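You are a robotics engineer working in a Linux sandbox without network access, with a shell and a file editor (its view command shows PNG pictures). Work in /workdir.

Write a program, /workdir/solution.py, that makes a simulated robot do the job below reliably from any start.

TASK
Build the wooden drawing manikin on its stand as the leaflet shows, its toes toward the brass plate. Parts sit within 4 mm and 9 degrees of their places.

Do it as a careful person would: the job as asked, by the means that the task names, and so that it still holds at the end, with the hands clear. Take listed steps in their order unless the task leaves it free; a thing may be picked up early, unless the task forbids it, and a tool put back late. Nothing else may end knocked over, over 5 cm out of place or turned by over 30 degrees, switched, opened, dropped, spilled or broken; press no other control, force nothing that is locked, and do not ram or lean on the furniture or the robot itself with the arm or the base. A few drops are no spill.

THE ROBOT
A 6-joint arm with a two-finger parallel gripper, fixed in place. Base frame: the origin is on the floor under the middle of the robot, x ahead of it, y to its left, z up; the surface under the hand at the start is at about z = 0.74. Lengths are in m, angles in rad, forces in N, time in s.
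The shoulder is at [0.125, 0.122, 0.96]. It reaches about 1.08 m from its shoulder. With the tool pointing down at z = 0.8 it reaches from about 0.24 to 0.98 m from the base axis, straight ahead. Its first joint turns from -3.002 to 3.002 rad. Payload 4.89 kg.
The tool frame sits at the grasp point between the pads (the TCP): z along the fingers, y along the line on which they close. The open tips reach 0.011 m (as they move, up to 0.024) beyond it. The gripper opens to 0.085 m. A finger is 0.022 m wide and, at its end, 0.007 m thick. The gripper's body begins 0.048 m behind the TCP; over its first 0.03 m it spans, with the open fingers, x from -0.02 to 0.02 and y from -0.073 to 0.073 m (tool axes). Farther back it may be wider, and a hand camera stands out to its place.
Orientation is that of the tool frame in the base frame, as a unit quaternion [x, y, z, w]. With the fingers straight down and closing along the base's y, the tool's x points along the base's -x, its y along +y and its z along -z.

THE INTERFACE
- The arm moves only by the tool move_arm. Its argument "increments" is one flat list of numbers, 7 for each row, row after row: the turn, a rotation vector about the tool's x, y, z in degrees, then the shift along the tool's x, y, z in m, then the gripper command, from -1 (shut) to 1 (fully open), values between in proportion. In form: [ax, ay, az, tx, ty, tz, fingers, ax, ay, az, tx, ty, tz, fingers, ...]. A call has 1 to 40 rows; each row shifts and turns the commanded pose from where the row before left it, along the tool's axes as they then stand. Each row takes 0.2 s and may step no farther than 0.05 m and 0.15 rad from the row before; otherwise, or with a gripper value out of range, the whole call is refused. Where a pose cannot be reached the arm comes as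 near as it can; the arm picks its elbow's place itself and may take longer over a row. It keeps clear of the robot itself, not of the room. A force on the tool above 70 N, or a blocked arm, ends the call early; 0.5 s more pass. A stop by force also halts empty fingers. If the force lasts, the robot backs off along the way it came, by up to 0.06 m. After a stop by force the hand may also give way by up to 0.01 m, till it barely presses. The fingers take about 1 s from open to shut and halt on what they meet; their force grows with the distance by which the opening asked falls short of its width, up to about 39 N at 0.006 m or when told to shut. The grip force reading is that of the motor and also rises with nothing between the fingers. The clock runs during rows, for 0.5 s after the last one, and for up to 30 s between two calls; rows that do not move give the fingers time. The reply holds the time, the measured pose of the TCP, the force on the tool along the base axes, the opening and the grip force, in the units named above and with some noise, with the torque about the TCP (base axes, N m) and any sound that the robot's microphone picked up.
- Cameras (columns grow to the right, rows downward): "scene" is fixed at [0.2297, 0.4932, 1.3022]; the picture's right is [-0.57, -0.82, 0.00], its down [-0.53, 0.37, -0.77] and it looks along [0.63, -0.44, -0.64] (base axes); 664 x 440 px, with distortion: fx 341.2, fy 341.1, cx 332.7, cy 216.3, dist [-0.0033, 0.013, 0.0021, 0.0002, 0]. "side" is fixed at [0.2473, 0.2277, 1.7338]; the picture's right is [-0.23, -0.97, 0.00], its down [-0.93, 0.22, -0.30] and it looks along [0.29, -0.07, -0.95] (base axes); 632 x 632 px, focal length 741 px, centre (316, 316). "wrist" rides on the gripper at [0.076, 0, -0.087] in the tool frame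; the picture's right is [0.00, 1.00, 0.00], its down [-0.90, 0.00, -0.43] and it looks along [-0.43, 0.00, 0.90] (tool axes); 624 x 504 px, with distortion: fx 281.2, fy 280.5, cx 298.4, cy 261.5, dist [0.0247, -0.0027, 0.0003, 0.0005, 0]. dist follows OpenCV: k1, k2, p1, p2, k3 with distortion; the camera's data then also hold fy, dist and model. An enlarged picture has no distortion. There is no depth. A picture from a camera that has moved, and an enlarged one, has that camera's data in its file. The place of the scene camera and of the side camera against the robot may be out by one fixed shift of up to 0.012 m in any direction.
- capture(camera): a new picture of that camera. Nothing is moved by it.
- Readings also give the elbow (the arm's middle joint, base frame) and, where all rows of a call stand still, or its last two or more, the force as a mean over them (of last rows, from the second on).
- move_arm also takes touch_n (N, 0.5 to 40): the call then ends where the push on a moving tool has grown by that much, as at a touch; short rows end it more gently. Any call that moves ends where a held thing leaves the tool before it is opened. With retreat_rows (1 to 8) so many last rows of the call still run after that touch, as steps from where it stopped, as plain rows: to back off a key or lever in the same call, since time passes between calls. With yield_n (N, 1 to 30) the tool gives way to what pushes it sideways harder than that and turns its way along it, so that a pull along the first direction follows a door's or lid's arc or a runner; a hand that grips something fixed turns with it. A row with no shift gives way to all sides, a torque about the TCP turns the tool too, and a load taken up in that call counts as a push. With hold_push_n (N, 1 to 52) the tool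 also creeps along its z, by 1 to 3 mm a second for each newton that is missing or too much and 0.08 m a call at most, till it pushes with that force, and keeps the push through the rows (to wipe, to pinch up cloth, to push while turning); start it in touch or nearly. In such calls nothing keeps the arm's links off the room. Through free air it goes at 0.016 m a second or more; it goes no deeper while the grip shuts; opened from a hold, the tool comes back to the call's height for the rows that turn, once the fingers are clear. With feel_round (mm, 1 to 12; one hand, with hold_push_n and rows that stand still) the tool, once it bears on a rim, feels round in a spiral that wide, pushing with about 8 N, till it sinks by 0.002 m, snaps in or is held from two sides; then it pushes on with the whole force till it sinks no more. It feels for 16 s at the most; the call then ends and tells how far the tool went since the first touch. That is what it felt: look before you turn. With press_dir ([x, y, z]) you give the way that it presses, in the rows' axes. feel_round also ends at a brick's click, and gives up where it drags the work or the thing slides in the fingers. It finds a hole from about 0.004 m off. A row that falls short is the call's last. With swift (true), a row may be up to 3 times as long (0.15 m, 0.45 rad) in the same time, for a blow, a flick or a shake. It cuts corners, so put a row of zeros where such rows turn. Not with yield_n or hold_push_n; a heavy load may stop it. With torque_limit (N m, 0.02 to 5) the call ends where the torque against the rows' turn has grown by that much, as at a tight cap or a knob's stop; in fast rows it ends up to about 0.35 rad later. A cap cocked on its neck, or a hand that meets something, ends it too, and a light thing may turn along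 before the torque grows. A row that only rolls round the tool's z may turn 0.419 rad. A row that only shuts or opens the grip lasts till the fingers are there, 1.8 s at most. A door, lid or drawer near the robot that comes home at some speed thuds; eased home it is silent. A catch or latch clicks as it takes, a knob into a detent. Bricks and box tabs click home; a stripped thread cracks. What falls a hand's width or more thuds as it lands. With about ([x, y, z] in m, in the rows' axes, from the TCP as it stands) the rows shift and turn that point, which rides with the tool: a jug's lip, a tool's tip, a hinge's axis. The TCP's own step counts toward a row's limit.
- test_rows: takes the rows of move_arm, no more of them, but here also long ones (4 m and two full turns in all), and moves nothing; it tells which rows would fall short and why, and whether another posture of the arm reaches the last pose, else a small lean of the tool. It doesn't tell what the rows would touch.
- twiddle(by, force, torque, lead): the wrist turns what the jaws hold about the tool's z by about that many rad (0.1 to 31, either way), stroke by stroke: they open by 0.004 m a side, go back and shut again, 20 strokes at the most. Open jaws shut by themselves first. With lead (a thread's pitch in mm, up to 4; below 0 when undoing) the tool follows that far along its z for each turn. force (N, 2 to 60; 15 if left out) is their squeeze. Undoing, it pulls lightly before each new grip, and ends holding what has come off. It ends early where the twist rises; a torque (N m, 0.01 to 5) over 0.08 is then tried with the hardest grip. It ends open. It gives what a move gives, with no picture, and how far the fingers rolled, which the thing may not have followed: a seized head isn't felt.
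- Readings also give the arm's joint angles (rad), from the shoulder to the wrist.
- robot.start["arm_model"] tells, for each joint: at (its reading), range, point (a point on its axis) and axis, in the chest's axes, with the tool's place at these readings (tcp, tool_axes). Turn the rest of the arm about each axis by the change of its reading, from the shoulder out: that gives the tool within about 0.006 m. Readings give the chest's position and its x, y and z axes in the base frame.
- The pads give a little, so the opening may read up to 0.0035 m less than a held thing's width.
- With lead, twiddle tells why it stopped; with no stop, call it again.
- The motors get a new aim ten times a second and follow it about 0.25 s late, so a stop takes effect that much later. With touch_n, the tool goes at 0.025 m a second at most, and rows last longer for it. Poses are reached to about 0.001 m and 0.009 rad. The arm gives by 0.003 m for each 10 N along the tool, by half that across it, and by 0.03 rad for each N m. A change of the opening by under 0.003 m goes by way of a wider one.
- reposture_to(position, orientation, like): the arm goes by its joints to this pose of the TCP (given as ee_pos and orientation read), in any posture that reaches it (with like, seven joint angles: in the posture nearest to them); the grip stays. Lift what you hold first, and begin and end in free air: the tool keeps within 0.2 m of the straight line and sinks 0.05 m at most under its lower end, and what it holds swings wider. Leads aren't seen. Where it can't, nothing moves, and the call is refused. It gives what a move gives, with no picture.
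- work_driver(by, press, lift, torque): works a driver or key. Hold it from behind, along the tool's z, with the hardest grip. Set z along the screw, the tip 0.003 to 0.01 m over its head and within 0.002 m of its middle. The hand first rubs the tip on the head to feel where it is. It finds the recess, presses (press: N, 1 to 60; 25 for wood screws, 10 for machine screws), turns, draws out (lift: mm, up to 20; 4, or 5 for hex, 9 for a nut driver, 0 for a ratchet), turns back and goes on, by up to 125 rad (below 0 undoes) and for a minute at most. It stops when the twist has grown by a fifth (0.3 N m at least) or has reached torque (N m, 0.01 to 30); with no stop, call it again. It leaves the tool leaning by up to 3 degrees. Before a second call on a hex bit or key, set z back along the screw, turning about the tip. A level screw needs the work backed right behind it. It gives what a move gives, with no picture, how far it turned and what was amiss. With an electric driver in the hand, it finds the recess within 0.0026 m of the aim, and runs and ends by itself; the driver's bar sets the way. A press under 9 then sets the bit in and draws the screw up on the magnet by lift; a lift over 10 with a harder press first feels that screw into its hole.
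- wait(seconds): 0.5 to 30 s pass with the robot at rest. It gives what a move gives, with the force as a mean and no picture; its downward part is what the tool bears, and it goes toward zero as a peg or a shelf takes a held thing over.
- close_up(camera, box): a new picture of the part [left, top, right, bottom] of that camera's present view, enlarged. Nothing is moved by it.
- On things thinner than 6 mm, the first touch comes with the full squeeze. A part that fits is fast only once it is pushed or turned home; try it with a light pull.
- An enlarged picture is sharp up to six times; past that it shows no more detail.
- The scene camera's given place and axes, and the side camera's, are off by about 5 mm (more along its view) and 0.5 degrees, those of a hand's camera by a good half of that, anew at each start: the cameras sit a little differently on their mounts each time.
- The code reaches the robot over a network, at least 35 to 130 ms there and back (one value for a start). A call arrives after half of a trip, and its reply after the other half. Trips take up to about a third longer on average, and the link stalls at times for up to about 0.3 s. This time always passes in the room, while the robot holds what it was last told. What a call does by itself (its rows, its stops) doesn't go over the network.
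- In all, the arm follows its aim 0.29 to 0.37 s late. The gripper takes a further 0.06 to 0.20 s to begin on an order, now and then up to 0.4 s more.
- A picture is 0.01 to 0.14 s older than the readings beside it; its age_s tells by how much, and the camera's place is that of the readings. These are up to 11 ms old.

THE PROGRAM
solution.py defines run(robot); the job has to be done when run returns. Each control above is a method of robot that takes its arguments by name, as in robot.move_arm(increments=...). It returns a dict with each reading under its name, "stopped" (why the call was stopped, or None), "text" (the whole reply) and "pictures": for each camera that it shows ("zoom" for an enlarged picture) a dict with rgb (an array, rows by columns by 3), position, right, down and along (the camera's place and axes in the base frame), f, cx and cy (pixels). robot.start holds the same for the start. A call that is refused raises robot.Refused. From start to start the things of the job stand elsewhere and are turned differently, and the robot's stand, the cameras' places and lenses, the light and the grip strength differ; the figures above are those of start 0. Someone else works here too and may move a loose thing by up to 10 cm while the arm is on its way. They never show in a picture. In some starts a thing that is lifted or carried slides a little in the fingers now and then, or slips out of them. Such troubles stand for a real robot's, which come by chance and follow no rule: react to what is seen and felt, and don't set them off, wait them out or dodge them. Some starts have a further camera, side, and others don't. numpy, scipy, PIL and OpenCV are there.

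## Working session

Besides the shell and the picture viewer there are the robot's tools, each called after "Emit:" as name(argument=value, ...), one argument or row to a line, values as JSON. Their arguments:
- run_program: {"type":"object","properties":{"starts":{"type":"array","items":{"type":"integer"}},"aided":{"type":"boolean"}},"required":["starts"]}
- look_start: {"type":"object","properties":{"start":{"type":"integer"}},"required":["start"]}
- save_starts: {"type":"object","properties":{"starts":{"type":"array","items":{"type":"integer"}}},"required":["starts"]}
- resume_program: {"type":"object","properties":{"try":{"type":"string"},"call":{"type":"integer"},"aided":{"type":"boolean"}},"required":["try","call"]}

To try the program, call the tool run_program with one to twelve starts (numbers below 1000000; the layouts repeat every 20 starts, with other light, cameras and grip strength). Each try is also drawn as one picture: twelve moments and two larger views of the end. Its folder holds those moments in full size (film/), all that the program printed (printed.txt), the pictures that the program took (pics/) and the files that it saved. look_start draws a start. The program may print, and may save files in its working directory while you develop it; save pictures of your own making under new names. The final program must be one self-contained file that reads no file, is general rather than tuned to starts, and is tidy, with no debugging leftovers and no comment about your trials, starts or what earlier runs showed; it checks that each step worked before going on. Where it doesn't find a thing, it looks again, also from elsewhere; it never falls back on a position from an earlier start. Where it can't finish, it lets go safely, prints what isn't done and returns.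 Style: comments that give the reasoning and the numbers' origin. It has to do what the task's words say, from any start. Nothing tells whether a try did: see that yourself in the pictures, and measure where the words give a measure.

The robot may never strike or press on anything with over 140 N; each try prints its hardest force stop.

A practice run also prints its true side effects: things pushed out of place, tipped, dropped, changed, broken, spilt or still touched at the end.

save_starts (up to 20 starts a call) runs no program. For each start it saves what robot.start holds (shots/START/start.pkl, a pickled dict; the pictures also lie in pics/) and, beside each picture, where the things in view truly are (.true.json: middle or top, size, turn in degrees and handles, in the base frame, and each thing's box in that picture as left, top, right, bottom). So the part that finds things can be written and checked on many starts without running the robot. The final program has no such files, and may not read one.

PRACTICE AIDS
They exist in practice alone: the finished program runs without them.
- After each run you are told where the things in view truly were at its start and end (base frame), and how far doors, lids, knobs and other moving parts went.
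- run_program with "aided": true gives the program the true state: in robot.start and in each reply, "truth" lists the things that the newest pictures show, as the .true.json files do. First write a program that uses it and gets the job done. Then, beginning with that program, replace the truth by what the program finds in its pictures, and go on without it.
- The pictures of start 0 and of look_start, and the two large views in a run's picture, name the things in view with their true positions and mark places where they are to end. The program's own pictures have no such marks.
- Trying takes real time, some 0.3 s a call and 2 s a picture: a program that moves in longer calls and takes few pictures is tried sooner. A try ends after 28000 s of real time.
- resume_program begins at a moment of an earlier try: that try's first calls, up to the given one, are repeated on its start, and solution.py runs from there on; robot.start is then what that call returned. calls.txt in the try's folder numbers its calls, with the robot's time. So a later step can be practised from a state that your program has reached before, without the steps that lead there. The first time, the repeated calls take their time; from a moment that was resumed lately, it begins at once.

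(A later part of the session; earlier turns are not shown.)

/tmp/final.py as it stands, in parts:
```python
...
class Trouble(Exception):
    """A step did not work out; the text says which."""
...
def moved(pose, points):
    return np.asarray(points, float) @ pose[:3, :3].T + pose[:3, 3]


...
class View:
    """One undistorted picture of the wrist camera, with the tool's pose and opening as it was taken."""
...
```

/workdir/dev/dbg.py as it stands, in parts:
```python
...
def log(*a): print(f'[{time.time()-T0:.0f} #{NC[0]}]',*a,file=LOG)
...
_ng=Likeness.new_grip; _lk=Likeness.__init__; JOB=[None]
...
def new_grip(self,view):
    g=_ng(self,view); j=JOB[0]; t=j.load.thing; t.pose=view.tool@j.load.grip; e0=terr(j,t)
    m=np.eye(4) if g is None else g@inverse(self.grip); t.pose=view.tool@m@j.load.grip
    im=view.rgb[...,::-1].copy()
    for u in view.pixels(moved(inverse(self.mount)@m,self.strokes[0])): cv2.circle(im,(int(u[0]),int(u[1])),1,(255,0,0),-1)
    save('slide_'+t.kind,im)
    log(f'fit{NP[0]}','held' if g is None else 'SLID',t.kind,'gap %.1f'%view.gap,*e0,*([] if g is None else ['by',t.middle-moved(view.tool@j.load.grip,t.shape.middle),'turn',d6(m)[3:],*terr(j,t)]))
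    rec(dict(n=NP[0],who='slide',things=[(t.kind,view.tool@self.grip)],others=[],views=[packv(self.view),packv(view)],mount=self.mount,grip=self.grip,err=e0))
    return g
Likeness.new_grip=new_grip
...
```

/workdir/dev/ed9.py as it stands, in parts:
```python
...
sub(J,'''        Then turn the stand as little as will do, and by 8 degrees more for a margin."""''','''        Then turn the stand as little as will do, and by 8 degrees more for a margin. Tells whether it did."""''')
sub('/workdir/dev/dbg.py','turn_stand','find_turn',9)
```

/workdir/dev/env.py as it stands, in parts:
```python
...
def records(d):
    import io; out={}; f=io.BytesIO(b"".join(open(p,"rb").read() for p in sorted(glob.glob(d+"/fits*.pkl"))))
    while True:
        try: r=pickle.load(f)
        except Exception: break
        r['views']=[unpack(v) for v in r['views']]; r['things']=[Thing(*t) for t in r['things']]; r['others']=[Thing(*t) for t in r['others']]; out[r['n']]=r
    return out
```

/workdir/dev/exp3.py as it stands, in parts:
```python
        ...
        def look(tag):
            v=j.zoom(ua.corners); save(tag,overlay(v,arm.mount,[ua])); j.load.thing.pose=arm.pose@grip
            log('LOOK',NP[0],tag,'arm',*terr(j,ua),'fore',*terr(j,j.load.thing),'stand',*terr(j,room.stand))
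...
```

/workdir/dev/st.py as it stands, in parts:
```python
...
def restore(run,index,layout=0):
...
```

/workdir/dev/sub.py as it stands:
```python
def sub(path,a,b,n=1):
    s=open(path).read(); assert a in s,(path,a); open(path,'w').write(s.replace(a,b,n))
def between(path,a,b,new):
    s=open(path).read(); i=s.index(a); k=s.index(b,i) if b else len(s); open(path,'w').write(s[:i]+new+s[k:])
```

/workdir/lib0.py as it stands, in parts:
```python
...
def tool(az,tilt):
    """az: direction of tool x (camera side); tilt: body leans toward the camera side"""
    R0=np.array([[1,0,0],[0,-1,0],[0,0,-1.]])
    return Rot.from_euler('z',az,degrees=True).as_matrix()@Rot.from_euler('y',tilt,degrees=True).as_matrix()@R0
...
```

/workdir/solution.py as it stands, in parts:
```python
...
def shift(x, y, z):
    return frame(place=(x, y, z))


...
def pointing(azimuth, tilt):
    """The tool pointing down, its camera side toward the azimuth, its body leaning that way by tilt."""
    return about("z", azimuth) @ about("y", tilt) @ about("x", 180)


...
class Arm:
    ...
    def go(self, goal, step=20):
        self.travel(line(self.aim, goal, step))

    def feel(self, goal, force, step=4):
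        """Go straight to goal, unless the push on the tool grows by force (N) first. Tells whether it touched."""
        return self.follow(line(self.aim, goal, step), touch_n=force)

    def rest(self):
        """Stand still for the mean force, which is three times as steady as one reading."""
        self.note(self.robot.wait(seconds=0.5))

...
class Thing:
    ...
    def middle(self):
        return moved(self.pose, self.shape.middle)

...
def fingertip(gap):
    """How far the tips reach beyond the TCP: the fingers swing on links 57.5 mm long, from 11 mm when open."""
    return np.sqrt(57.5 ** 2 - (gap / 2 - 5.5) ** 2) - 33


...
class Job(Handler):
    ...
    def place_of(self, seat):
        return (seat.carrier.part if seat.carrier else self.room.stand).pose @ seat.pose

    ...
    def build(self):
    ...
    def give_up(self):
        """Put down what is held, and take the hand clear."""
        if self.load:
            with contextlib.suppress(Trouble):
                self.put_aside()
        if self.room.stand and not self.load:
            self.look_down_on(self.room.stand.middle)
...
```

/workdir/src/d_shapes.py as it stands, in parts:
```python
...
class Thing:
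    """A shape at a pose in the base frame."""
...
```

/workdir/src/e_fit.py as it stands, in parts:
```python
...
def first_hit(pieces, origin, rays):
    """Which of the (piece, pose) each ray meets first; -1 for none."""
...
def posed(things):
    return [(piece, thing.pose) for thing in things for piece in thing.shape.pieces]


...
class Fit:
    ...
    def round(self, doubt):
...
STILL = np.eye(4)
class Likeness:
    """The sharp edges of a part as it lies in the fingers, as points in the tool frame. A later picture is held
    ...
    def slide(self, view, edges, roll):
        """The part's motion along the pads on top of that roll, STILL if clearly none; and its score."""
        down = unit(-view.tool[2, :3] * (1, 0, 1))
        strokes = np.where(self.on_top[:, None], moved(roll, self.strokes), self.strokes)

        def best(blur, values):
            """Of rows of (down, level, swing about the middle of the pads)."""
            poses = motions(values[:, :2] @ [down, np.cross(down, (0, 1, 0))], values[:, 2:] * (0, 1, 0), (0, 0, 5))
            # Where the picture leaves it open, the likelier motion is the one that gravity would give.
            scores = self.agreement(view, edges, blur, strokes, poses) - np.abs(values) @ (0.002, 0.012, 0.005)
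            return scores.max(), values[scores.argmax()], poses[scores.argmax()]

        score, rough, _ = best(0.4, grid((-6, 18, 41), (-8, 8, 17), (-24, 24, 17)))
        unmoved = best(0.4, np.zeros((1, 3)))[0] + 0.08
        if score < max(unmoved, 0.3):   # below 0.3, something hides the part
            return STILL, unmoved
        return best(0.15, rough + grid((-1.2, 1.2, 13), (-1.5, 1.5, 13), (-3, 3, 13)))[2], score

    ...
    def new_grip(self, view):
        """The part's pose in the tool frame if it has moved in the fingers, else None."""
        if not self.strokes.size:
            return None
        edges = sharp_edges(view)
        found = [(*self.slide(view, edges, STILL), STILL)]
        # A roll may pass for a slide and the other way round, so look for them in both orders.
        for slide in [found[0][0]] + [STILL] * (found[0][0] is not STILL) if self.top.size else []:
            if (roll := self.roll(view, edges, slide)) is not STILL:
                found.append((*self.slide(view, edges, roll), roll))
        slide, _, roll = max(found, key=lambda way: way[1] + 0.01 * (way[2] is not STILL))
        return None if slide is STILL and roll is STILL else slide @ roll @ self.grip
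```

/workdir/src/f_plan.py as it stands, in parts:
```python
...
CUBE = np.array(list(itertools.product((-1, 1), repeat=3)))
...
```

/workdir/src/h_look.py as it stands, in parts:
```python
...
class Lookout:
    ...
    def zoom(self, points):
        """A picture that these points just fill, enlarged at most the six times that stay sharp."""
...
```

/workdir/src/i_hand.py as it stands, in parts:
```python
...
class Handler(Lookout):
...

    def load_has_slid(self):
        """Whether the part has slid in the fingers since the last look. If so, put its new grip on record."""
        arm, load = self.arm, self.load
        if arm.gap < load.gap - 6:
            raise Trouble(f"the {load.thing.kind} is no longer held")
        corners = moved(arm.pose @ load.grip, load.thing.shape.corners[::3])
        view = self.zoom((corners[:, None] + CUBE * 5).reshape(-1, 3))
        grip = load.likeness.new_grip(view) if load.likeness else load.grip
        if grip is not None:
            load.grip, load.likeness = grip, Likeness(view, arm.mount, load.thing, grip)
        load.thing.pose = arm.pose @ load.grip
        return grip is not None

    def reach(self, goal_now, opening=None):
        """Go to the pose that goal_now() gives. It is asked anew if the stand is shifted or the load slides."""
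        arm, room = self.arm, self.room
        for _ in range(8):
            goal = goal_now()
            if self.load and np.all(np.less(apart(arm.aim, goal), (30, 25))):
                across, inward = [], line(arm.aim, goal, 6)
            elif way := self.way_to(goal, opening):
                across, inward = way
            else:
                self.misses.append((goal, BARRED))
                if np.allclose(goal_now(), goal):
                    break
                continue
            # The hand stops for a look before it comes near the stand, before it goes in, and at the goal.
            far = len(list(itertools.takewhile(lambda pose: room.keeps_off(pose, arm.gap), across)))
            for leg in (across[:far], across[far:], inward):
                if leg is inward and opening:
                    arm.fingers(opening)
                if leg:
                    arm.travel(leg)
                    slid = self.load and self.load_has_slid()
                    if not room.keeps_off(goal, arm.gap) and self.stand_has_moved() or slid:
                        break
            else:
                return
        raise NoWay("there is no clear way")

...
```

View /workdir/runs/028_start244/leaf2.png

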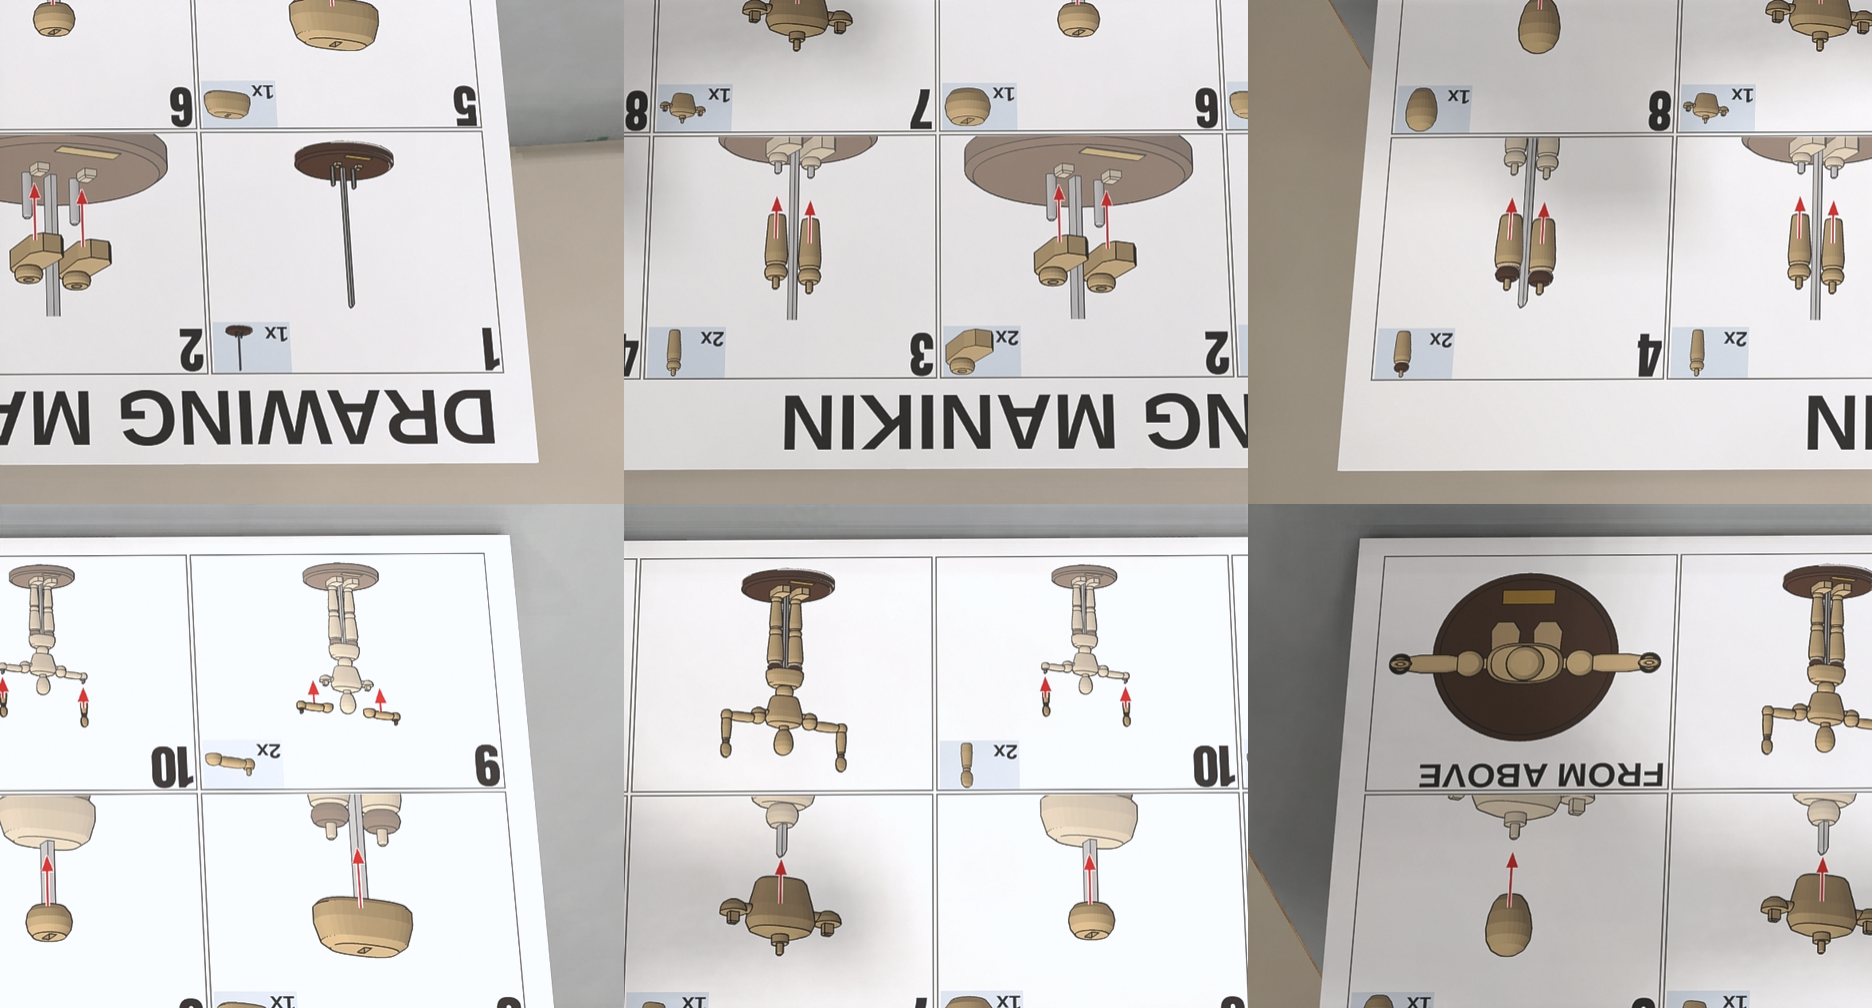

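```bash
cd /workdir; cat > dev/ed11.py <<'EOF'
from sub import *
E,I='src/e_fit.py','src/i_hand.py'
sub(E,'''        """The part's pose in the tool frame if it has moved in the fingers, else None."""
        if not self.strokes.size:
            return None
''','''        """The part's pose in the tool frame if it has moved in the fingers, else None; and how well it is known."""
        if not self.strokes.size:
            return None, 1
''')
sub(E,'''        slide, _, roll = max(found, key=lambda way: way[1] + 0.01 * (way[2] is not STILL))
        return None if slide is STILL and roll is STILL else slide @ roll @ self.grip
''','''        slide, score, roll = max(found, key=lambda way: way[1] + 0.01 * (way[2] is not STILL))
        return None if slide is STILL and roll is STILL else slide @ roll @ self.grip, score
''')
sub(E,"# below 0.3, something hides the part","# below 0.3, the best place is one of chance")
between(I,"    def load_has_slid(self):","    def reach(",'''    def is_hidden(self, thing):
        """Whether the rod or the manikin stands between the camera and more than a tenth of a part."""
        eye = (self.arm.pose @ self.arm.mount)[:3, 3]
        hits = first_hit(posed([thing] + self.room.built), eye, moved(thing.pose, thing.shape.cloud[::5]) - eye)
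        return np.mean(hits >= len(thing.shape.pieces)) > 0.1

    def load_has_slid(self):
        """Whether the part has slid in the fingers since the last look. If so, put its new grip on record."""
        arm, load, thing = self.arm, self.load, self.load.thing
        if arm.gap < load.gap - 6:
            raise Trouble(f"the {thing.kind} is no longer held")
        corners = moved(arm.pose @ load.grip, thing.shape.corners[::3])
        view = self.zoom((corners[:, None] + CUBE * 5).reshape(-1, 3))
        grip, score = load.likeness.new_grip(view) if load.likeness else (load.grip, 1)
        if grip is not None:
            load.grip, load.likeness = grip, Likeness(view, arm.mount, thing, grip)
        thing.pose = arm.pose @ load.grip
        # In plain view, a part scores over 0.3 where it really is, even if it has gone from light into shade.
        if score < 0.25 and not self.is_hidden(thing):
            load.likeness = None
            raise Trouble(f"the {thing.kind} has slid too far in the fingers")
        return grip is not None

''')
D='dev/dbg.py'
sub(D,"g=_ng(self,view); j=JOB[0]","g,score=_ng(self,view); j=JOB[0]")
sub(D,"t.kind,'gap %.1f'%view.gap,*e0","t.kind,'score %.2f'%score,*(['HIDDEN'] if j.is_hidden(t) else []),'gap %.1f'%view.gap,*e0")
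sub(D,"grip=self.grip,err=e0))\n    return g","grip=self.grip,err=e0))\n    return g,score")
EOF
PYTHONPATH=dev python3 dev/ed11.py; cat > dev/sl5.py <<'EOF'
exec(open('dev/env.py').read())
K=pickle.load(open('/tmp/sA.pkl.keep','rb'))+pickle.load(open('/tmp/sB.pkl.keep','rb'))
def mk(v):
    w=View.__new__(View); w.rgb,w.f,w.centre,w.tool,w.gap=v; w.size=np.array(w.rgb.shape[1::-1]); return w
for run,n,r in K:
    if r['u']>=0.27: continue
    a,b=map(mk,r['views']); t=Thing(r['kind'],b.tool@r['grip'])
    g,s=Likeness(a,r['mount'],t,r['grip']).new_grip(b)
    if s>.36: continue
    S=pickle.load(open(run+'/states.pkl','rb')); 
    st=[Thing(*x) for x in S[0]['things'] if x[0]=='stand']
    eye=(b.tool@r['mount'])[:3,3]
    hits=first_hit(posed([t]+st),eye,moved(t.pose,t.shape.cloud[::5])-eye)
    print(run[5:],n,r['kind'],'u %.2f score %.2f'%(r['u'],s),'hidden %.2f'%np.mean(hits>=len(t.shape.pieces)),np.round(r['E'],1),g is not None)
EOF
python3 dev/sl5.py
```

```text
021_start109 40 shin u 0.00 score 0.08 hidden 1.00 [-1.4 -0.2 -0.9] False
021_start109 42 shin u 0.20 score 0.28 hidden 0.60 [-0.8  0.  -1.6] False
021_start109 44 shin u 0.20 score 0.28 hidden 0.55 [-0.7 -0.5 -1.2] False
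021_start109 71 thigh u 0.05 score 0.13 hidden 1.00 [-0.3 -0.3  0.1] False
021_start208 60 thigh u 0.00 score 0.08 hidden 1.00 [-0.2  0.   0.1] False
023_start211 80 thigh u 0.25 score 0.33 hidden 1.00 [-0.1 -0.2 -0.2] False
023_start218 69 thigh u 0.26 score 0.34 hidden 0.75 [-0.3 -0.3 -0.4] False
025_start229 24 foot u 0.26 score 0.34 hidden 0.36 [ 1.1  0.2 -0.6] False
025_start229 42 shin u 0.03 score 0.11 hidden 0.96 [ 0.4  0.4 -0.1] False
025_start229 44 shin u 0.25 score 0.33 hidden 0.62 [-0.6  0.3 -0.6] False
025_start229 46 shin u 0.27 score 0.35 hidden 0.56 [ 0.   0.2 -0.3] False
025_start236 160 thigh u 0.02 score 0.10 hidden 1.00 [ 0.6 -0.   0.6] False
026_start223 62 thigh u 0.03 score 0.11 hidden 1.00 [-0.1 -0.2  0.5] False
027_start244 79 thigh u 0.00 score 0.08 hidden 1.00 [0.2 0.2 0.2] False
027_start246 60 thigh u 0.06 score 0.14 hidden 0.00 [-31.1 -57.8  60.4] False
027_start246 133 upper arm u 0.12 score 0.23 hidden 0.00 [ 8.2 -1.2 -4.1] True
027_start246 135 upper arm u 0.13 score 0.21 hidden 0.01 [ 7.8 -1.  -3.3] False
027_start246 137 upper arm u 0.12 score 0.20 hidden 0.01 [ 8.  -1.1 -3.4] False
027_start249 73 thigh u 0.16 score 0.24 hidden 0.74 [-0.4 -0.   0.5] False
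027_start259 79 thigh u 0.24 score 0.32 hidden 0.84 [0.6 0.  1.3] False
027_start259 82 thigh u 0.02 score 0.10 hidden 1.00 [ 0.5 -0.5  1.1] False
```

```bash
cd /workdir; PYTHONPATH=dev python3 - <<'EOF'
from sub import *
sub('src/i_hand.py','a part scores over 0.3 where','a part scores over 0.35 where')
sub('src/i_hand.py','if score < 0.25 and','if score < 0.3 and')
EOF
awk '/#3(7[5-9]|8[0-9]|9[0-5])\]/' runs/027_start249/log.txt | sed 's/  */ /g; s/\[ /[/g' | cut -c1-150 | head -14
cat > dev/exp8.py <<'EOF'
def run(robot):
    j=Job(robot); arm,room=j.arm,j.room; plain=j.check_seat
    def show(tag):
        j.zoom(room.stand.corners)
        for o in arm.robot.truth_:
            if ('upper arm' in o['name'] or 'chest' in o['name']) and o['centre'][2]>.9: log('PUSHTEST',tag,o['name'],o['centre'],o['tilt'],o['foot_top_z'])
    def check(seat,thing):
        plain(seat,thing)
        if seat.kind!='upper arm' or np.linalg.norm(room.stand.middle[:2]-(497,170))>20: return
        j.check_seat=plain; show('before')
        top=j.place_of(seat)@shift(0,0,15.7+fingertip(0))@pointing(0,0)
        j.reach(lambda:shift(0,0,40)@top,0.1)
        for f in (8,25):
            t=arm.feel(shift(0,0,-14)@top,f,1); arm.rest(); log('PUSHTEST',f,t,arm.force,arm.pose[2,3]-top[2,3]); show('pressed')
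            arm.go(shift(0,0,8)@top,3); arm.rest(); show('after')
        arm.go(shift(0,0,40)@top,6)
    j.check_seat=check
    try: j.build()
    except (Trouble,Hopeless) as e:
        print('stopped',e); j.give_up(); j.arm.robot.capture(camera='scene')
EOF
cat src/[a-y]_*.py dev/dbg.py dev/exp8.py > solution.py; python3 -m py_compile solution.py; df -h /workdir | tail -1
```

```text
[1056 #376] fit92 stand_has_moved stand [-2.28 0. -0. 0. 0. -0.77] match 0.71 51
[1057 #377] fit93 come_over waist ball [0.18 0.06 0. 0. 0. 0.06] match 1.00 185 T [0.3 0.3 0. ]
[1063 #380] fingers take _ gap 0.3 F [1.2, 0.0, 0.5] z 0.7699 
[1064 #381] fingers take _ gap 36.3 F [-0.3, -0.3, -0.2] z 0.7699 
[1066 #382] TROUBLE in take : the waist ball was not caught between the fingers
[1066 #382] FORGET waist ball [581. 58. 749.]
[1066 #382] ===== waist ball
[1066 #382] scan [581. 58.] 0 missing 1
[1070 #385] fingers scan _ gap 85.2 F [-0.4, 0.2, 0.6] z 1.1286 
[1081 #391] fit94 identify waist ball [0.69 0.33 -0.91 13.49 18.61 8.3 ] match 0.96 worst 0.93 94 T [0.5 -0.9 -3.3] of [0.76 0.94 0.71 0.94 0.76 0.94 
[1081 #391] identify [655. 66.] 0.96 -> waist ball [659.2 66.3 749. ] 145 lean 0
[1082 #391] take waist ball [659. 66. 749.] lean 0 cost 2 w 26.4 pitch 10 com [0. -0. 19.]
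[1086 #394] fingers reach come_over gap 35.8 F [0.2, -0.1, -0.3] z 0.8463 
[1087 #395] fit95 come_over waist ball [0.06 -0.35 0.01 0. 0. 0.09] match 1.00 194 T [-0.3 0. -0. ]
/dev/vda        252G  7.7G   74G  10% /
```

Emit:
run_program(
  starts=[240,241,243,245,252,257],
  aided=true,
)

```text
start 240: the program ran to its end; ended at 1334 s after 721 calls; force stops 0; side effects: none; picture: runs/029_start240/film.png
truly, at the start (base frame, m): manikin stand middle [0.497, 0.17, 0.856], turned -88.0 degrees; manikin foot middle [0.431, 0.043, 0.75], turned 51.0 degrees; manikin foot middle [0.324, 0.052, 0.75], turned 55.0 degrees; manikin shin middle [0.551, 0.36, 0.786], turned -106.0 degrees; manikin shin middle [0.652, 0.456, 0.786], turned -106.0 degrees; manikin thigh middle [0.635, 0.399, 0.787], turned -106.0 degrees; manikin thigh middle [0.619, 0.341, 0.787], turned -106.0 degrees; manikin pelvis middle [0.523, -0.206, 0.754], turned -27.0 degrees; manikin waist ball middle [0.625, -0.061, 0.749], turned 112.0 degrees; manikin chest middle [0.616, 0.098, 0.773], turned -76.0 degrees; manikin head middle [0.551, -0.002, 0.76], turned 165.0 degrees; manikin upper arm middle [0.49, -0.069, 0.752], turned -86.0 degrees; manikin forearm middle [0.584, 0.476, 0.784], turned -106.0 degrees; manikin upper arm middle [0.35, -0.089, 0.752], turned -107.0 degrees; manikin forearm middle [0.568, 0.418, 0.784], turned -106.0 degrees; clamp bar middle [0.405, 0.815, 0.748], turned -92.0 degrees
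truly, at the end (base frame, m): manikin stand middle [0.497, 0.169, 0.856], turned -88.0 degrees; manikin foot middle [0.492, 0.153, 0.77], turned -89.0 degrees; manikin foot middle [0.491, 0.185, 0.77], turned -89.0 degrees; manikin shin middle [0.504, 0.154, 0.814], turned -147.0 degrees; manikin shin middle [0.503, 0.186, 0.814], turned -179.0 degrees; manikin thigh middle [0.503, 0.186, 0.873], turned -163.0 degrees; manikin thigh middle [0.504, 0.153, 0.873], turned -129.0 degrees; manikin pelvis middle [0.503, 0.17, 0.912], turned 92.0 degrees; manikin waist ball middle [0.503, 0.169, 0.935], turned 92.0 degrees; manikin chest middle [0.581, -0.183, 0.757], turned -60.0 degrees; manikin head middle [0.551, -0.002, 0.76], turned 165.0 degrees; manikin upper arm middle [0.49, -0.069, 0.752], turned -86.0 degrees; manikin forearm middle [0.585, 0.476, 0.784], turned -106.0 degrees; manikin upper arm middle [0.35, -0.089, 0.752], turned -107.0 degrees; manikin forearm middle [0.568, 0.418, 0.784], turned -106.0 degrees
Trying again: the shin is no longer held.
Trying again: the shin slipped out of the fingers.
Trying again: the arm did not arrive (stopped in row 1: the held thing left the tool; the commanded pose is now the measured one).
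Trying again: the arm did not arrive (stopped in row 10: the held thing left the tool; the commanded pose is now the measured one).
Trying again: the chest slipped out of the fingers.
Trying again: the chest offered no grip.
Trying again: the chest offered no grip.
Trying again: the chest offered no grip.
Trying again: the chest offered no grip.
Trying again: the chest offered no grip.
Trying again: the chest offered no grip.
Trying again: the chest offered no grip.
Trying again: the chest offered no grip.
Trying again: the chest offered no grip.
Trying again: the chest offered no grip.
Trying again: the chest offered no grip.
Trying again: the chest offered no grip.
Trying again: the chest offered no grip.
Trying again: the chest offered no grip.
Trying again: the chest offered no grip.
Trying again: the chest offered no grip.
Trying again: the chest offered no grip.
Trying again: the chest offered no grip.
Trying again: the chest offered no grip.
Trying again: the chest offered no grip.
stopped trying again has not helped

start 241: the program ran to its end; ended at 966 s after 572 calls; force stops 0; side effects: none; picture: runs/029_start241/film.png
truly, at the start (base frame, m): manikin stand middle [0.48, -0.331, 0.856], turned -128.0 degrees; manikin foot middle [0.644, -0.065, 0.75], turned 111.0 degrees; manikin foot middle [0.787, -0.152, 0.75], turned 30.0 degrees; manikin shin middle [0.733, -0.337, 0.786], turned -158.0 degrees; manikin shin middle [0.87, -0.357, 0.786], turned -158.0 degrees; manikin thigh middle [0.814, -0.379, 0.787], turned -158.0 degrees; manikin thigh middle [0.759, -0.402, 0.787], turned -158.0 degrees; manikin pelvis middle [0.651, -0.441, 0.754], turned 91.0 degrees; manikin waist ball middle [0.263, -0.578, 0.749],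 turned 75.0 degrees; manikin chest middle [0.509, -0.488, 0.773], turned -129.0 degrees; manikin head middle [0.358, -0.285, 0.76], turned -15.0 degrees; manikin upper arm middle [0.373, -0.538, 0.752], turned -122.0 degrees; manikin forearm middle [0.844, -0.292, 0.784], turned -158.0 degrees; manikin upper arm middle [0.307, -0.467, 0.752], turned -126.0 degrees; manikin forearm middle [0.788, -0.314, 0.784], turned -158.0 degrees
truly, at the end (base frame, m): manikin stand middle [0.48, -0.331, 0.856], turned -128.0 degrees; manikin foot middle [0.485, -0.316, 0.77], turned -128.0 degrees; manikin foot middle [0.466, -0.341, 0.77], turned -127.0 degrees; manikin shin middle [0.475, -0.348, 0.814], turned 170.0 degrees; manikin shin middle [0.495, -0.322, 0.814], turned 175.0 degrees; manikin thigh middle [0.495, -0.322, 0.873], turned 154.0 degrees; manikin thigh middle [0.475, -0.348, 0.873], turned -147.0 degrees; manikin pelvis middle [0.485, -0.335, 0.912], turned 53.0 degrees; manikin waist ball middle [0.485, -0.335, 0.935], turned 53.0 degrees; manikin chest middle [0.485, -0.335, 0.977], turned -127.0 degrees; manikin head middle [0.485, -0.335, 1.02], turned -18.0 degrees; manikin upper arm middle [0.444, -0.389, 0.989], turned -127.0 degrees; manikin forearm middle [0.427, -0.413, 1.022], turned -128.0 degrees; manikin upper arm middle [0.526, -0.282, 0.989], turned 53.0 degrees; manikin forearm middle [0.544, -0.259, 1.022], turned -129.0 degrees

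start 243: the program ran to its end; ended at 921 s after 560 calls; force stops 0; side effects: none; picture: runs/029_start243/film.png
truly, at the start (base frame, m): manikin stand middle [0.423, -0.358, 0.856], turned -44.0 degrees; manikin foot middle [0.337, -0.166, 0.75], turned 154.0 degrees; manikin foot middle [0.688, -0.058, 0.75], turned -65.0 degrees; manikin shin middle [0.485, -0.153, 0.786], turned -165.0 degrees; manikin shin middle [0.619, -0.19, 0.786], turned -165.0 degrees; manikin thigh middle [0.561, -0.205, 0.787], turned -165.0 degrees; manikin thigh middle [0.503, -0.22, 0.787], turned -165.0 degrees; manikin pelvis middle [0.638, -0.363, 0.754], turned 127.0 degrees; manikin waist ball middle [0.475, -0.511, 0.749], turned 65.0 degrees; manikin chest middle [0.531, -0.438, 0.773], turned -131.0 degrees; manikin head middle [0.282, -0.421, 0.76], turned -172.0 degrees; manikin upper arm middle [0.23, -0.351, 0.752], turned -158.0 degrees; manikin forearm middle [0.601, -0.122, 0.784], turned -165.0 degrees; manikin upper arm middle [0.148, -0.476, 0.752], turned -123.0 degrees; manikin forearm middle [0.543, -0.137, 0.784], turned -165.0 degrees; peg board middle [0.552, -0.171, 0.749], turned -165.0 degrees
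truly, at the end (base frame, m): manikin stand middle [0.424, -0.358, 0.856], turned -44.0 degrees; manikin foot middle [0.408, -0.351, 0.77], turned -44.0 degrees; manikin foot middle [0.431, -0.373, 0.77], turned -43.0 degrees; manikin shin middle [0.416, -0.342, 0.814], turned 75.0 degrees; manikin shin middle [0.44, -0.365, 0.814], turned 141.0 degrees; manikin thigh middle [0.439, -0.365, 0.873], turned 162.0 degrees; manikin thigh middle [0.416, -0.342, 0.873], turned 169.0 degrees; manikin pelvis middle [0.428, -0.354, 0.912], turned 137.0 degrees; manikin waist ball middle [0.428, -0.353, 0.935], turned 137.0 degrees; manikin chest middle [0.428, -0.353, 0.977], turned -43.0 degrees; manikin head middle [0.428, -0.354, 1.02], turned 174.0 degrees; manikin upper arm middle [0.379, -0.307, 0.989], turned 137.0 degrees; manikin forearm middle [0.499, -0.419, 1.022], turned 137.0 degrees; manikin upper arm middle [0.477, -0.399, 0.989], turned -43.0 degrees; manikin forearm middle [0.357, -0.288, 1.022], turned 138.0 degrees; leaflet middle [0.563, -0.674, 0.873], turned -135.0 degrees

start 245: the program ran to its end; ended at 998 s after 635 calls; force stops 0; side effects: none; picture: runs/029_start245/film.png
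truly, at the start (base frame, m): manikin stand middle [0.611, -0.293, 0.856], turned 49.0 degrees; manikin foot middle [0.618, -0.057, 0.75], turned 30.0 degrees; manikin foot middle [0.474, -0.177, 0.75], turned 13.0 degrees; manikin shin middle [0.78, -0.266, 0.786], turned -147.0 degrees; manikin shin middle [0.919, -0.259, 0.786], turned -147.0 degrees; manikin thigh middle [0.869, -0.292, 0.787], turned -147.0 degrees; manikin thigh middle [0.819, -0.325, 0.787], turned -147.0 degrees; manikin pelvis middle [0.419, -0.478, 0.754], turned 20.0 degrees; manikin waist ball middle [0.694, -0.428, 0.749], turned -73.0 degrees; manikin chest middle [0.368, -0.526, 0.773], turned -47.0 degrees; manikin head middle [0.485, -0.344, 0.76], turned -70.0 degrees; manikin upper arm middle [0.392, -0.306, 0.752], turned -129.0 degrees; manikin forearm middle [0.881, -0.2, 0.784], turned -147.0 degrees; manikin upper arm middle [0.4, -0.394, 0.752], turned -135.0 degrees; manikin forearm middle [0.831, -0.233, 0.784], turned -147.0 degrees
truly, at the end (base frame, m): manikin stand middle [0.611, -0.293, 0.856], turned 49.0 degrees; manikin foot middle [0.604, -0.309, 0.77], turned 49.0 degrees; manikin foot middle [0.625, -0.285, 0.77], turned 48.0 degrees; manikin shin middle [0.595, -0.301, 0.814], turned 170.0 degrees; manikin shin middle [0.617, -0.277, 0.814], turned 178.0 degrees; manikin thigh middle [0.616, -0.277, 0.873], turned 173.0 degrees; manikin thigh middle [0.595, -0.302, 0.873], turned -158.0 degrees; manikin pelvis middle [0.606, -0.289, 0.912], turned 49.0 degrees; manikin waist ball middle [0.606, -0.289, 0.935], turned -131.0 degrees; manikin chest middle [0.606, -0.289, 0.977], turned 49.0 degrees; manikin head middle [0.606, -0.289, 1.02], turned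 -18.0 degrees; manikin upper arm middle [0.65, -0.239, 0.989], turned 49.0 degrees; manikin forearm middle [0.67, -0.217, 1.022], turned -131.0 degrees; manikin upper arm middle [0.561, -0.339, 0.989], turned -132.0 degrees; manikin forearm middle [0.542, -0.361, 1.022], turned -130.0 degrees
Trying again: the foot is not where it was.

start 252: the program ran to its end; ended at 999 s after 601 calls; force stops 0; side effects: none; picture: runs/029_start252/film.png
truly, at the start (base frame, m): manikin stand middle [0.599, -0.181, 0.856], turned -39.0 degrees; manikin foot middle [0.804, 0.063, 0.75], turned 172.0 degrees; manikin foot middle [0.558, -0.031, 0.75], turned -139.0 degrees; manikin shin middle [0.745, -0.099, 0.786], turned -142.0 degrees; manikin shin middle [0.883, -0.08, 0.786], turned -142.0 degrees; manikin thigh middle [0.836, -0.117, 0.787], turned -142.0 degrees; manikin thigh middle [0.788, -0.154, 0.787], turned -142.0 degrees; manikin pelvis middle [0.544, -0.335, 0.754], turned -144.0 degrees; manikin waist ball middle [0.684, -0.361, 0.749], turned 159.0 degrees; manikin chest middle [0.404, -0.604, 0.773], turned 2.0 degrees; manikin head middle [0.446, -0.429, 0.76], turned 8.0 degrees; manikin upper arm middle [0.475, -0.255, 0.752], turned -103.0 degrees; manikin forearm middle [0.84, -0.025, 0.784], turned -142.0 degrees; manikin upper arm middle [0.292, -0.257, 0.752], turned -129.0 degrees; manikin forearm middle [0.793, -0.062, 0.784], turned -142.0 degrees; leaflet middle [0.634, -0.657, 0.873], turned -137.0 degrees
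truly, at the end (base frame, m): manikin stand middle [0.599, -0.181, 0.856], turned -39.0 degrees; manikin foot middle [0.583, -0.175, 0.77], turned -39.0 degrees; manikin foot middle [0.607, -0.195, 0.77], turned -40.0 degrees; manikin shin middle [0.615, -0.186, 0.814], turned 38.0 degrees; manikin shin middle [0.59, -0.166, 0.814], turned -98.0 degrees; manikin thigh middle [0.59, -0.166, 0.873], turned -115.0 degrees; manikin thigh middle [0.615, -0.186, 0.873], turned -82.0 degrees; manikin pelvis middle [0.602, -0.176, 0.912], turned -39.0 degrees; manikin waist ball middle [0.602, -0.176, 0.935], turned 141.0 degrees; manikin chest middle [0.602, -0.176, 0.977], turned -39.0 degrees; manikin head middle [0.603, -0.176, 1.02], turned 45.0 degrees; manikin upper arm middle [0.55, -0.133, 0.989], turned 141.0 degrees; manikin forearm middle [0.528, -0.115, 1.022], turned 140.0 degrees; manikin upper arm middle [0.655, -0.218, 0.989], turned -39.0 degrees; manikin forearm middle [0.677, -0.237, 1.022], turned 139.0 degrees
Trying again: the upper arm was not caught between the fingers.

start 257: the program ran to its end; ended at 888 s after 531 calls; force stops 0; side effects: none; picture: runs/029_start257/film.png
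truly, at the start (base frame, m): manikin stand middle [0.542, -0.141, 0.856], turned -141.0 degrees; manikin foot middle [0.633, -0.309, 0.75], turned -13.0 degrees; manikin foot middle [0.675, -0.002, 0.75], turned 177.0 degrees; manikin shin middle [0.767, -0.212, 0.786], turned -125.0 degrees; manikin shin middle [0.893, -0.154, 0.786], turned -125.0 degrees; manikin thigh middle [0.859, -0.203, 0.787], turned -125.0 degrees; manikin thigh middle [0.824, -0.252, 0.787], turned -125.0 degrees; manikin pelvis middle [0.324, -0.367, 0.754], turned 33.0 degrees; manikin waist ball middle [0.497, -0.268, 0.749], turned 64.0 degrees; manikin chest middle [0.603, -0.249, 0.773], turned -143.0 degrees; manikin head middle [0.605, -0.381, 0.76], turned 81.0 degrees; manikin upper arm middle [0.43, -0.218, 0.752], turned -146.0 degrees; manikin forearm middle [0.836, -0.114, 0.784], turned -125.0 degrees; manikin upper arm middle [0.473, -0.395, 0.752], turned -98.0 degrees; manikin forearm middle [0.802, -0.163, 0.784], turned -125.0 degrees
truly, at the end (base frame, m): manikin stand middle [0.542, -0.141, 0.856], turned -141.0 degrees; manikin foot middle [0.526, -0.148, 0.77], turned -141.0 degrees; manikin foot middle [0.551, -0.127, 0.77], turned -141.0 degrees; manikin shin middle [0.533, -0.156, 0.814], turned -123.0 degrees; manikin shin middle [0.558, -0.136, 0.814], turned 157.0 degrees; manikin thigh middle [0.558, -0.136, 0.873], turned -7.0 degrees; manikin thigh middle [0.533, -0.157, 0.873], turned -113.0 degrees; manikin pelvis middle [0.545, -0.146, 0.912], turned 39.0 degrees; manikin waist ball middle [0.545, -0.146, 0.935], turned 39.0 degrees; manikin chest middle [0.545, -0.146, 0.977], turned -141.0 degrees; manikin head middle [0.545, -0.146, 1.02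], turned 121.0 degrees; manikin upper arm middle [0.493, -0.189, 0.989], turned -141.0 degrees; manikin forearm middle [0.62, -0.085, 1.022], turned -140.0 degrees; manikin upper arm middle [0.597, -0.103, 0.989], turned 39.0 degrees; manikin forearm middle [0.471, -0.208, 1.022], turned -144.0 degrees
```

```bash
cd /workdir; grep -nE "=====|TROUBLE|take |SLID|SET DOWN|UNLOAD|identify \[|LEANING|SHOVE|STOP|leant|heard" runs/029_start240/log.txt | sed 's/  */ /g; s/\[ /[/g' | cut -c1-190 | sed -n '1,400p' | awk '/chest/{f=1} f' | sed -n '3,200p' | grep -n "" | sed -n '1,1p' >/dev/null; awk '/===== chest/{f=1} f' runs/029_start240/log.txt | sed 's/  */ /g; s/\[ /[/g' | cut -c1-200 | head -60
```

```text
[1276 #484] ===== chest
[1277 #484] take chest [616. 99. 773.] lean 0 cost 0 w 33.9 pitch 0 com [0. -0. 13.]
[1284 #487] fit110 stand_has_moved stand [0. 0. 0. 0. 0. 0.] match 0.00 0
[1285 #488] fingers reach come_over gap 42.8 F [-0.8, -0.7, -0.2] z 0.8448 
[1288 #490] fit111 stand_has_moved stand [-0.85 -0.53 0. 0. 0. -0.07] match 0.78 199
[1289 #491] fit112 come_over chest [0.37 -0.23 0.01 0. 0. 0.12] match 0.99 220 T [-0.2 -0.3 0. ] yaw -0.6
[1296 #494] fingers take _ gap 33.9 F [0.9, 0.4, 1.4] z 0.782 
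[1305 #498] ! <genexpr> follow travel gap 0.0 F [0.5, 0.1, 0.0] z 0.8633 STOP stopped in row 10: the held thing left the tool; the commanded pose is now the measured one 
[1305 #498] TROUBLE in step : the arm did not arrive (stopped in row 10: the held thing left the tool; the commanded pose is now the measured one)
[1305 #498] UNLOAD gap 0.0 [588. 118. 863.]
[1305 #499] TROUBLE in unload : the chest slipped out of the fingers
[1305 #499] FORGET chest [588. 119. 854.]
[1305 #499] ===== inspect
[1305 #499] MEASURE STAND
[1350 #522] fit113 find_turn stand [1.97 2.72 0. 0. 0. 39.07] match 0.87 worst 0.83 690 of [0.87 0.87 0.87 0.53 0.55 0.54 0.55 0.58 0.58 0.59 0.58 0.57]
[1351 #522] fit114 measure_stand stand [-0.04 -0.02 0. 0. 0. -0.08] match 0.85 worst 0.73 3040 T [-0.3 -0.2 0.1] [-0. -0. 0. -0. -0. -0.]
[1351 #522] stand [497.3 169.22 855.9 ] -87.9 table 739.4
[1374 #528] fit115 examine waist ball [-0.35 0.2 -0.09 0.28 0.05 0.39] match 1.00 worst 1.00 90 T [-0.2 -0.1 0.7] of [1. 1. 1. 0.34 0.29 0.2 0.23 0.14 0.07 0.15 0.16 0.26]
[1374 #528] home waist ball [-0.3 0.2 -0.1 0.3 0.1 0.4]
[1374 #528] inspected
[1374 #528] ===== chest
[1374 #528] scan [588. 119.] 0 missing 1
[1379 #531] fingers scan _ gap 85.1 F [-0.1, -1.2, 0.1] z 1.1299 
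[1389 #537] fit116 identify chest [-0.02 0.36 -0.29 -5.55 1.67 -4. ] match 0.89 worst 0.86 399 T [0.4 -0. 1.6] yaw 4.3
[1389 #537] identify [630. 104.] 0.94 -> chest [637.6 105. 755.4] 102 lean 86
[1400 #537] take chest [638. 105. 755.] lean 86 cost 71 w 67.2 pitch 90 com [0. -6. 6.]
[1414 #540] fit117 stand_has_moved stand [0. 0. 0. 0. 0. 0.] match 0.00 0
[1415 #541] fingers reach come_over gap 76.4 F [-0.1, -1.0, 0.4] z 0.8405 
[1418 #543] fit118 stand_has_moved stand [-1.1 -0.13 0. 0. 0. 0.24] match 0.78 171
[1419 #544] fit119 come_over chest [0.28 -0.22 0.02 0. 0. 0.03] match 0.89 302 T [0.1 0.2 1.6] yaw 4.3
[1427 #547] fingers take _ gap 66.9 F [-0.5, 0.0, -0.4] z 0.7626 
[1431 #549] SET DOWN [552. -197. 758.] 93 1
[1443 #552] fit120 held chest score 0.75 gap 66.9 T [-0. -0.3 1.4] yaw 0.3
[1450 #554] fit121 held chest score 0.79 gap 66.9 T [0.4 0. 1.2] yaw 0.3
[1457 #555] ! <genexpr> follow feel gap 66.9 F [-0.1, -0.1, 0.6] z 0.7627 TOUCH 
[1458 #556] fingers let_go set_down gap 76.2 F [-0.5, -0.2, 0.0] z 0.7627 
[1460 #557] FORGET chest [582. -181. 757.]
[1460 #557] ===== chest
[1460 #557] scan [582. -181.] 0 missing 1
[1464 #560] fingers scan _ gap 84.9 F [0.2, -0.4, 0.0] z 1.133 
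[1475 #566] fit122 identify chest [-0.19 -0.32 0.52 2.47 5.55 0.26] match 0.92 worst 0.92 397 T [0.4 0.3 0.9] yaw -4.7
[1475 #566] identify [574. -186.] 0.94 -> chest [580.6 -183.3 756.1] 125 lean 87
[1485 #566] TROUBLE in step : the chest offered no grip
[1485 #566] FORGET chest [581. -183. 756.]
[1485 #566] ===== chest
[1485 #566] scan [581. -183.] 0 missing 1
[1502 #574] fit123 identify chest [-0.27 -0.35 0.42 2.38 5.58 0.17] match 0.93 worst 0.93 397 T [0.8 -0. 1. ] yaw -4.6
[1502 #574] identify [574. -185.] 0.95 -> chest [580.2 -183. 756. ] 125 lean 87
[1514 #574] TROUBLE in step : the chest offered no grip
[1514 #574] FORGET chest [580. -183. 756.]
[1514 #574] ===== chest
[1514 #574] scan [580. -183.] 0 missing 1
[1533 #582] fit124 identify chest [-0.53 -0.41 0.24 2.6 5.79 0.29] match 0.93 worst 0.92 398 T [0.2 0.2 1.2] yaw -5.0
[1533 #582] identify [575. -185.] 0.95 -> chest [580.8 -183.2 755.8] 125 lean 87
[1544 #582] TROUBLE in step : the chest offered no grip
[1544 #582] FORGET chest [581. -183. 756.]
[1544 #582] ===== chest
[1544 #582] scan [581. -183.] 0 missing 1
[1560 #590] fit125 identify chest [-0.42 -0.17 0.54 2.57 5.48 0.28] match 0.93 worst 0.93 398 T [0.3 0.3 0.8] yaw -4.8
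[1560 #590] identify [574. -186.] 0.95 -> chest [580.7 -183.3 756.2] 125 lean 86
```

View /workdir/runs/029_start240/film.png

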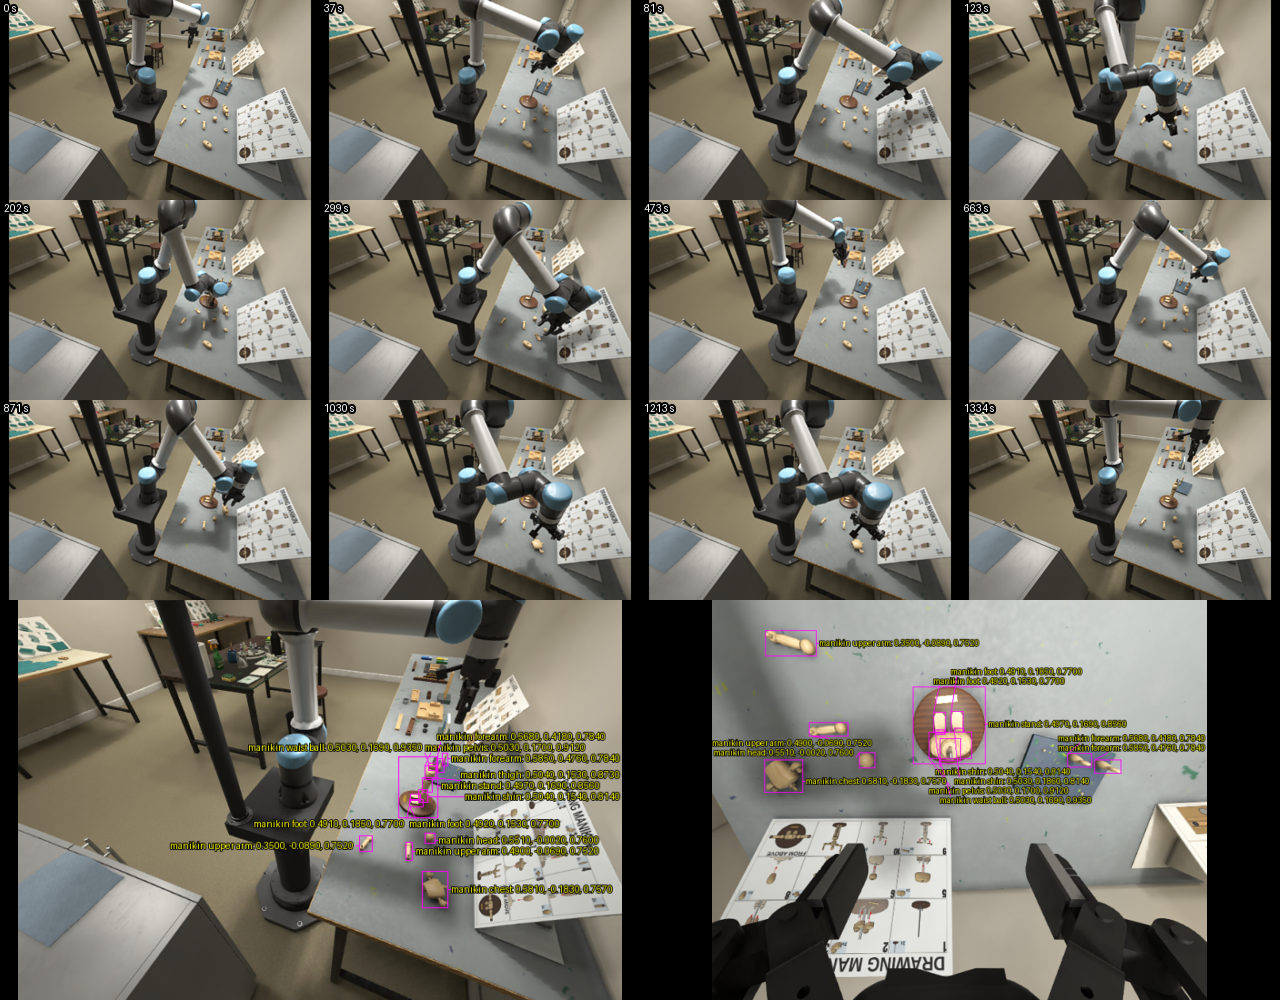

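```bash
cd /workdir; cat dev/st.py; cat > /tmp/c1.py <<'EOF'
exec(open('dev/st.py').read())
R=records('runs/029_start240')
j=restore('runs/029_start240',-1) if 'restore' in globals() else None
EOF
grep -n "def " dev/st.py
```

```text
"""restore(run, index) -> a dry Job in the state at the start of that step"""
__name__='x'
src=open('/workdir/dev/dry.py').read()
exec(src[:src.index("if __name__")])
def restore(run,index,layout=0):
    S=pickle.load(open(f'/workdir/runs/{run}/states.pkl','rb'))[index]
    j=setup(layout); room,arm=j.room,j.arm
    arm.kin=room.kin=Kinematics(S['start']); arm.mount=S['mount']; room.table=S['table']
    room.things=[Thing(*t) for t in S['things']]
    room.stand,room.rack,room.leaflet=[next(t for t in room.things if t.kind==k) for k in('stand','rack','leaflet')]
    room.built=[room.stand]
    parts=[room.things[i] for i in S['seats'] if i is not None]
    for seat in j.seats:
        c=[t for t in parts if t.kind==seat.kind and (not seat.carrier or seat.carrier.part) and np.linalg.norm(t.pose[:3,3]-j.place_of(seat)[:3,3])<6]
        if c: seat.part=c[0]; room.built.append(c[0])
    arm.aim=arm.pose=S['aim']; arm.gap=arm.opening=S['opening']; arm.joints=arm.kin.joints(arm.aim)
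    return j
5:def restore(run,index,layout=0):
```

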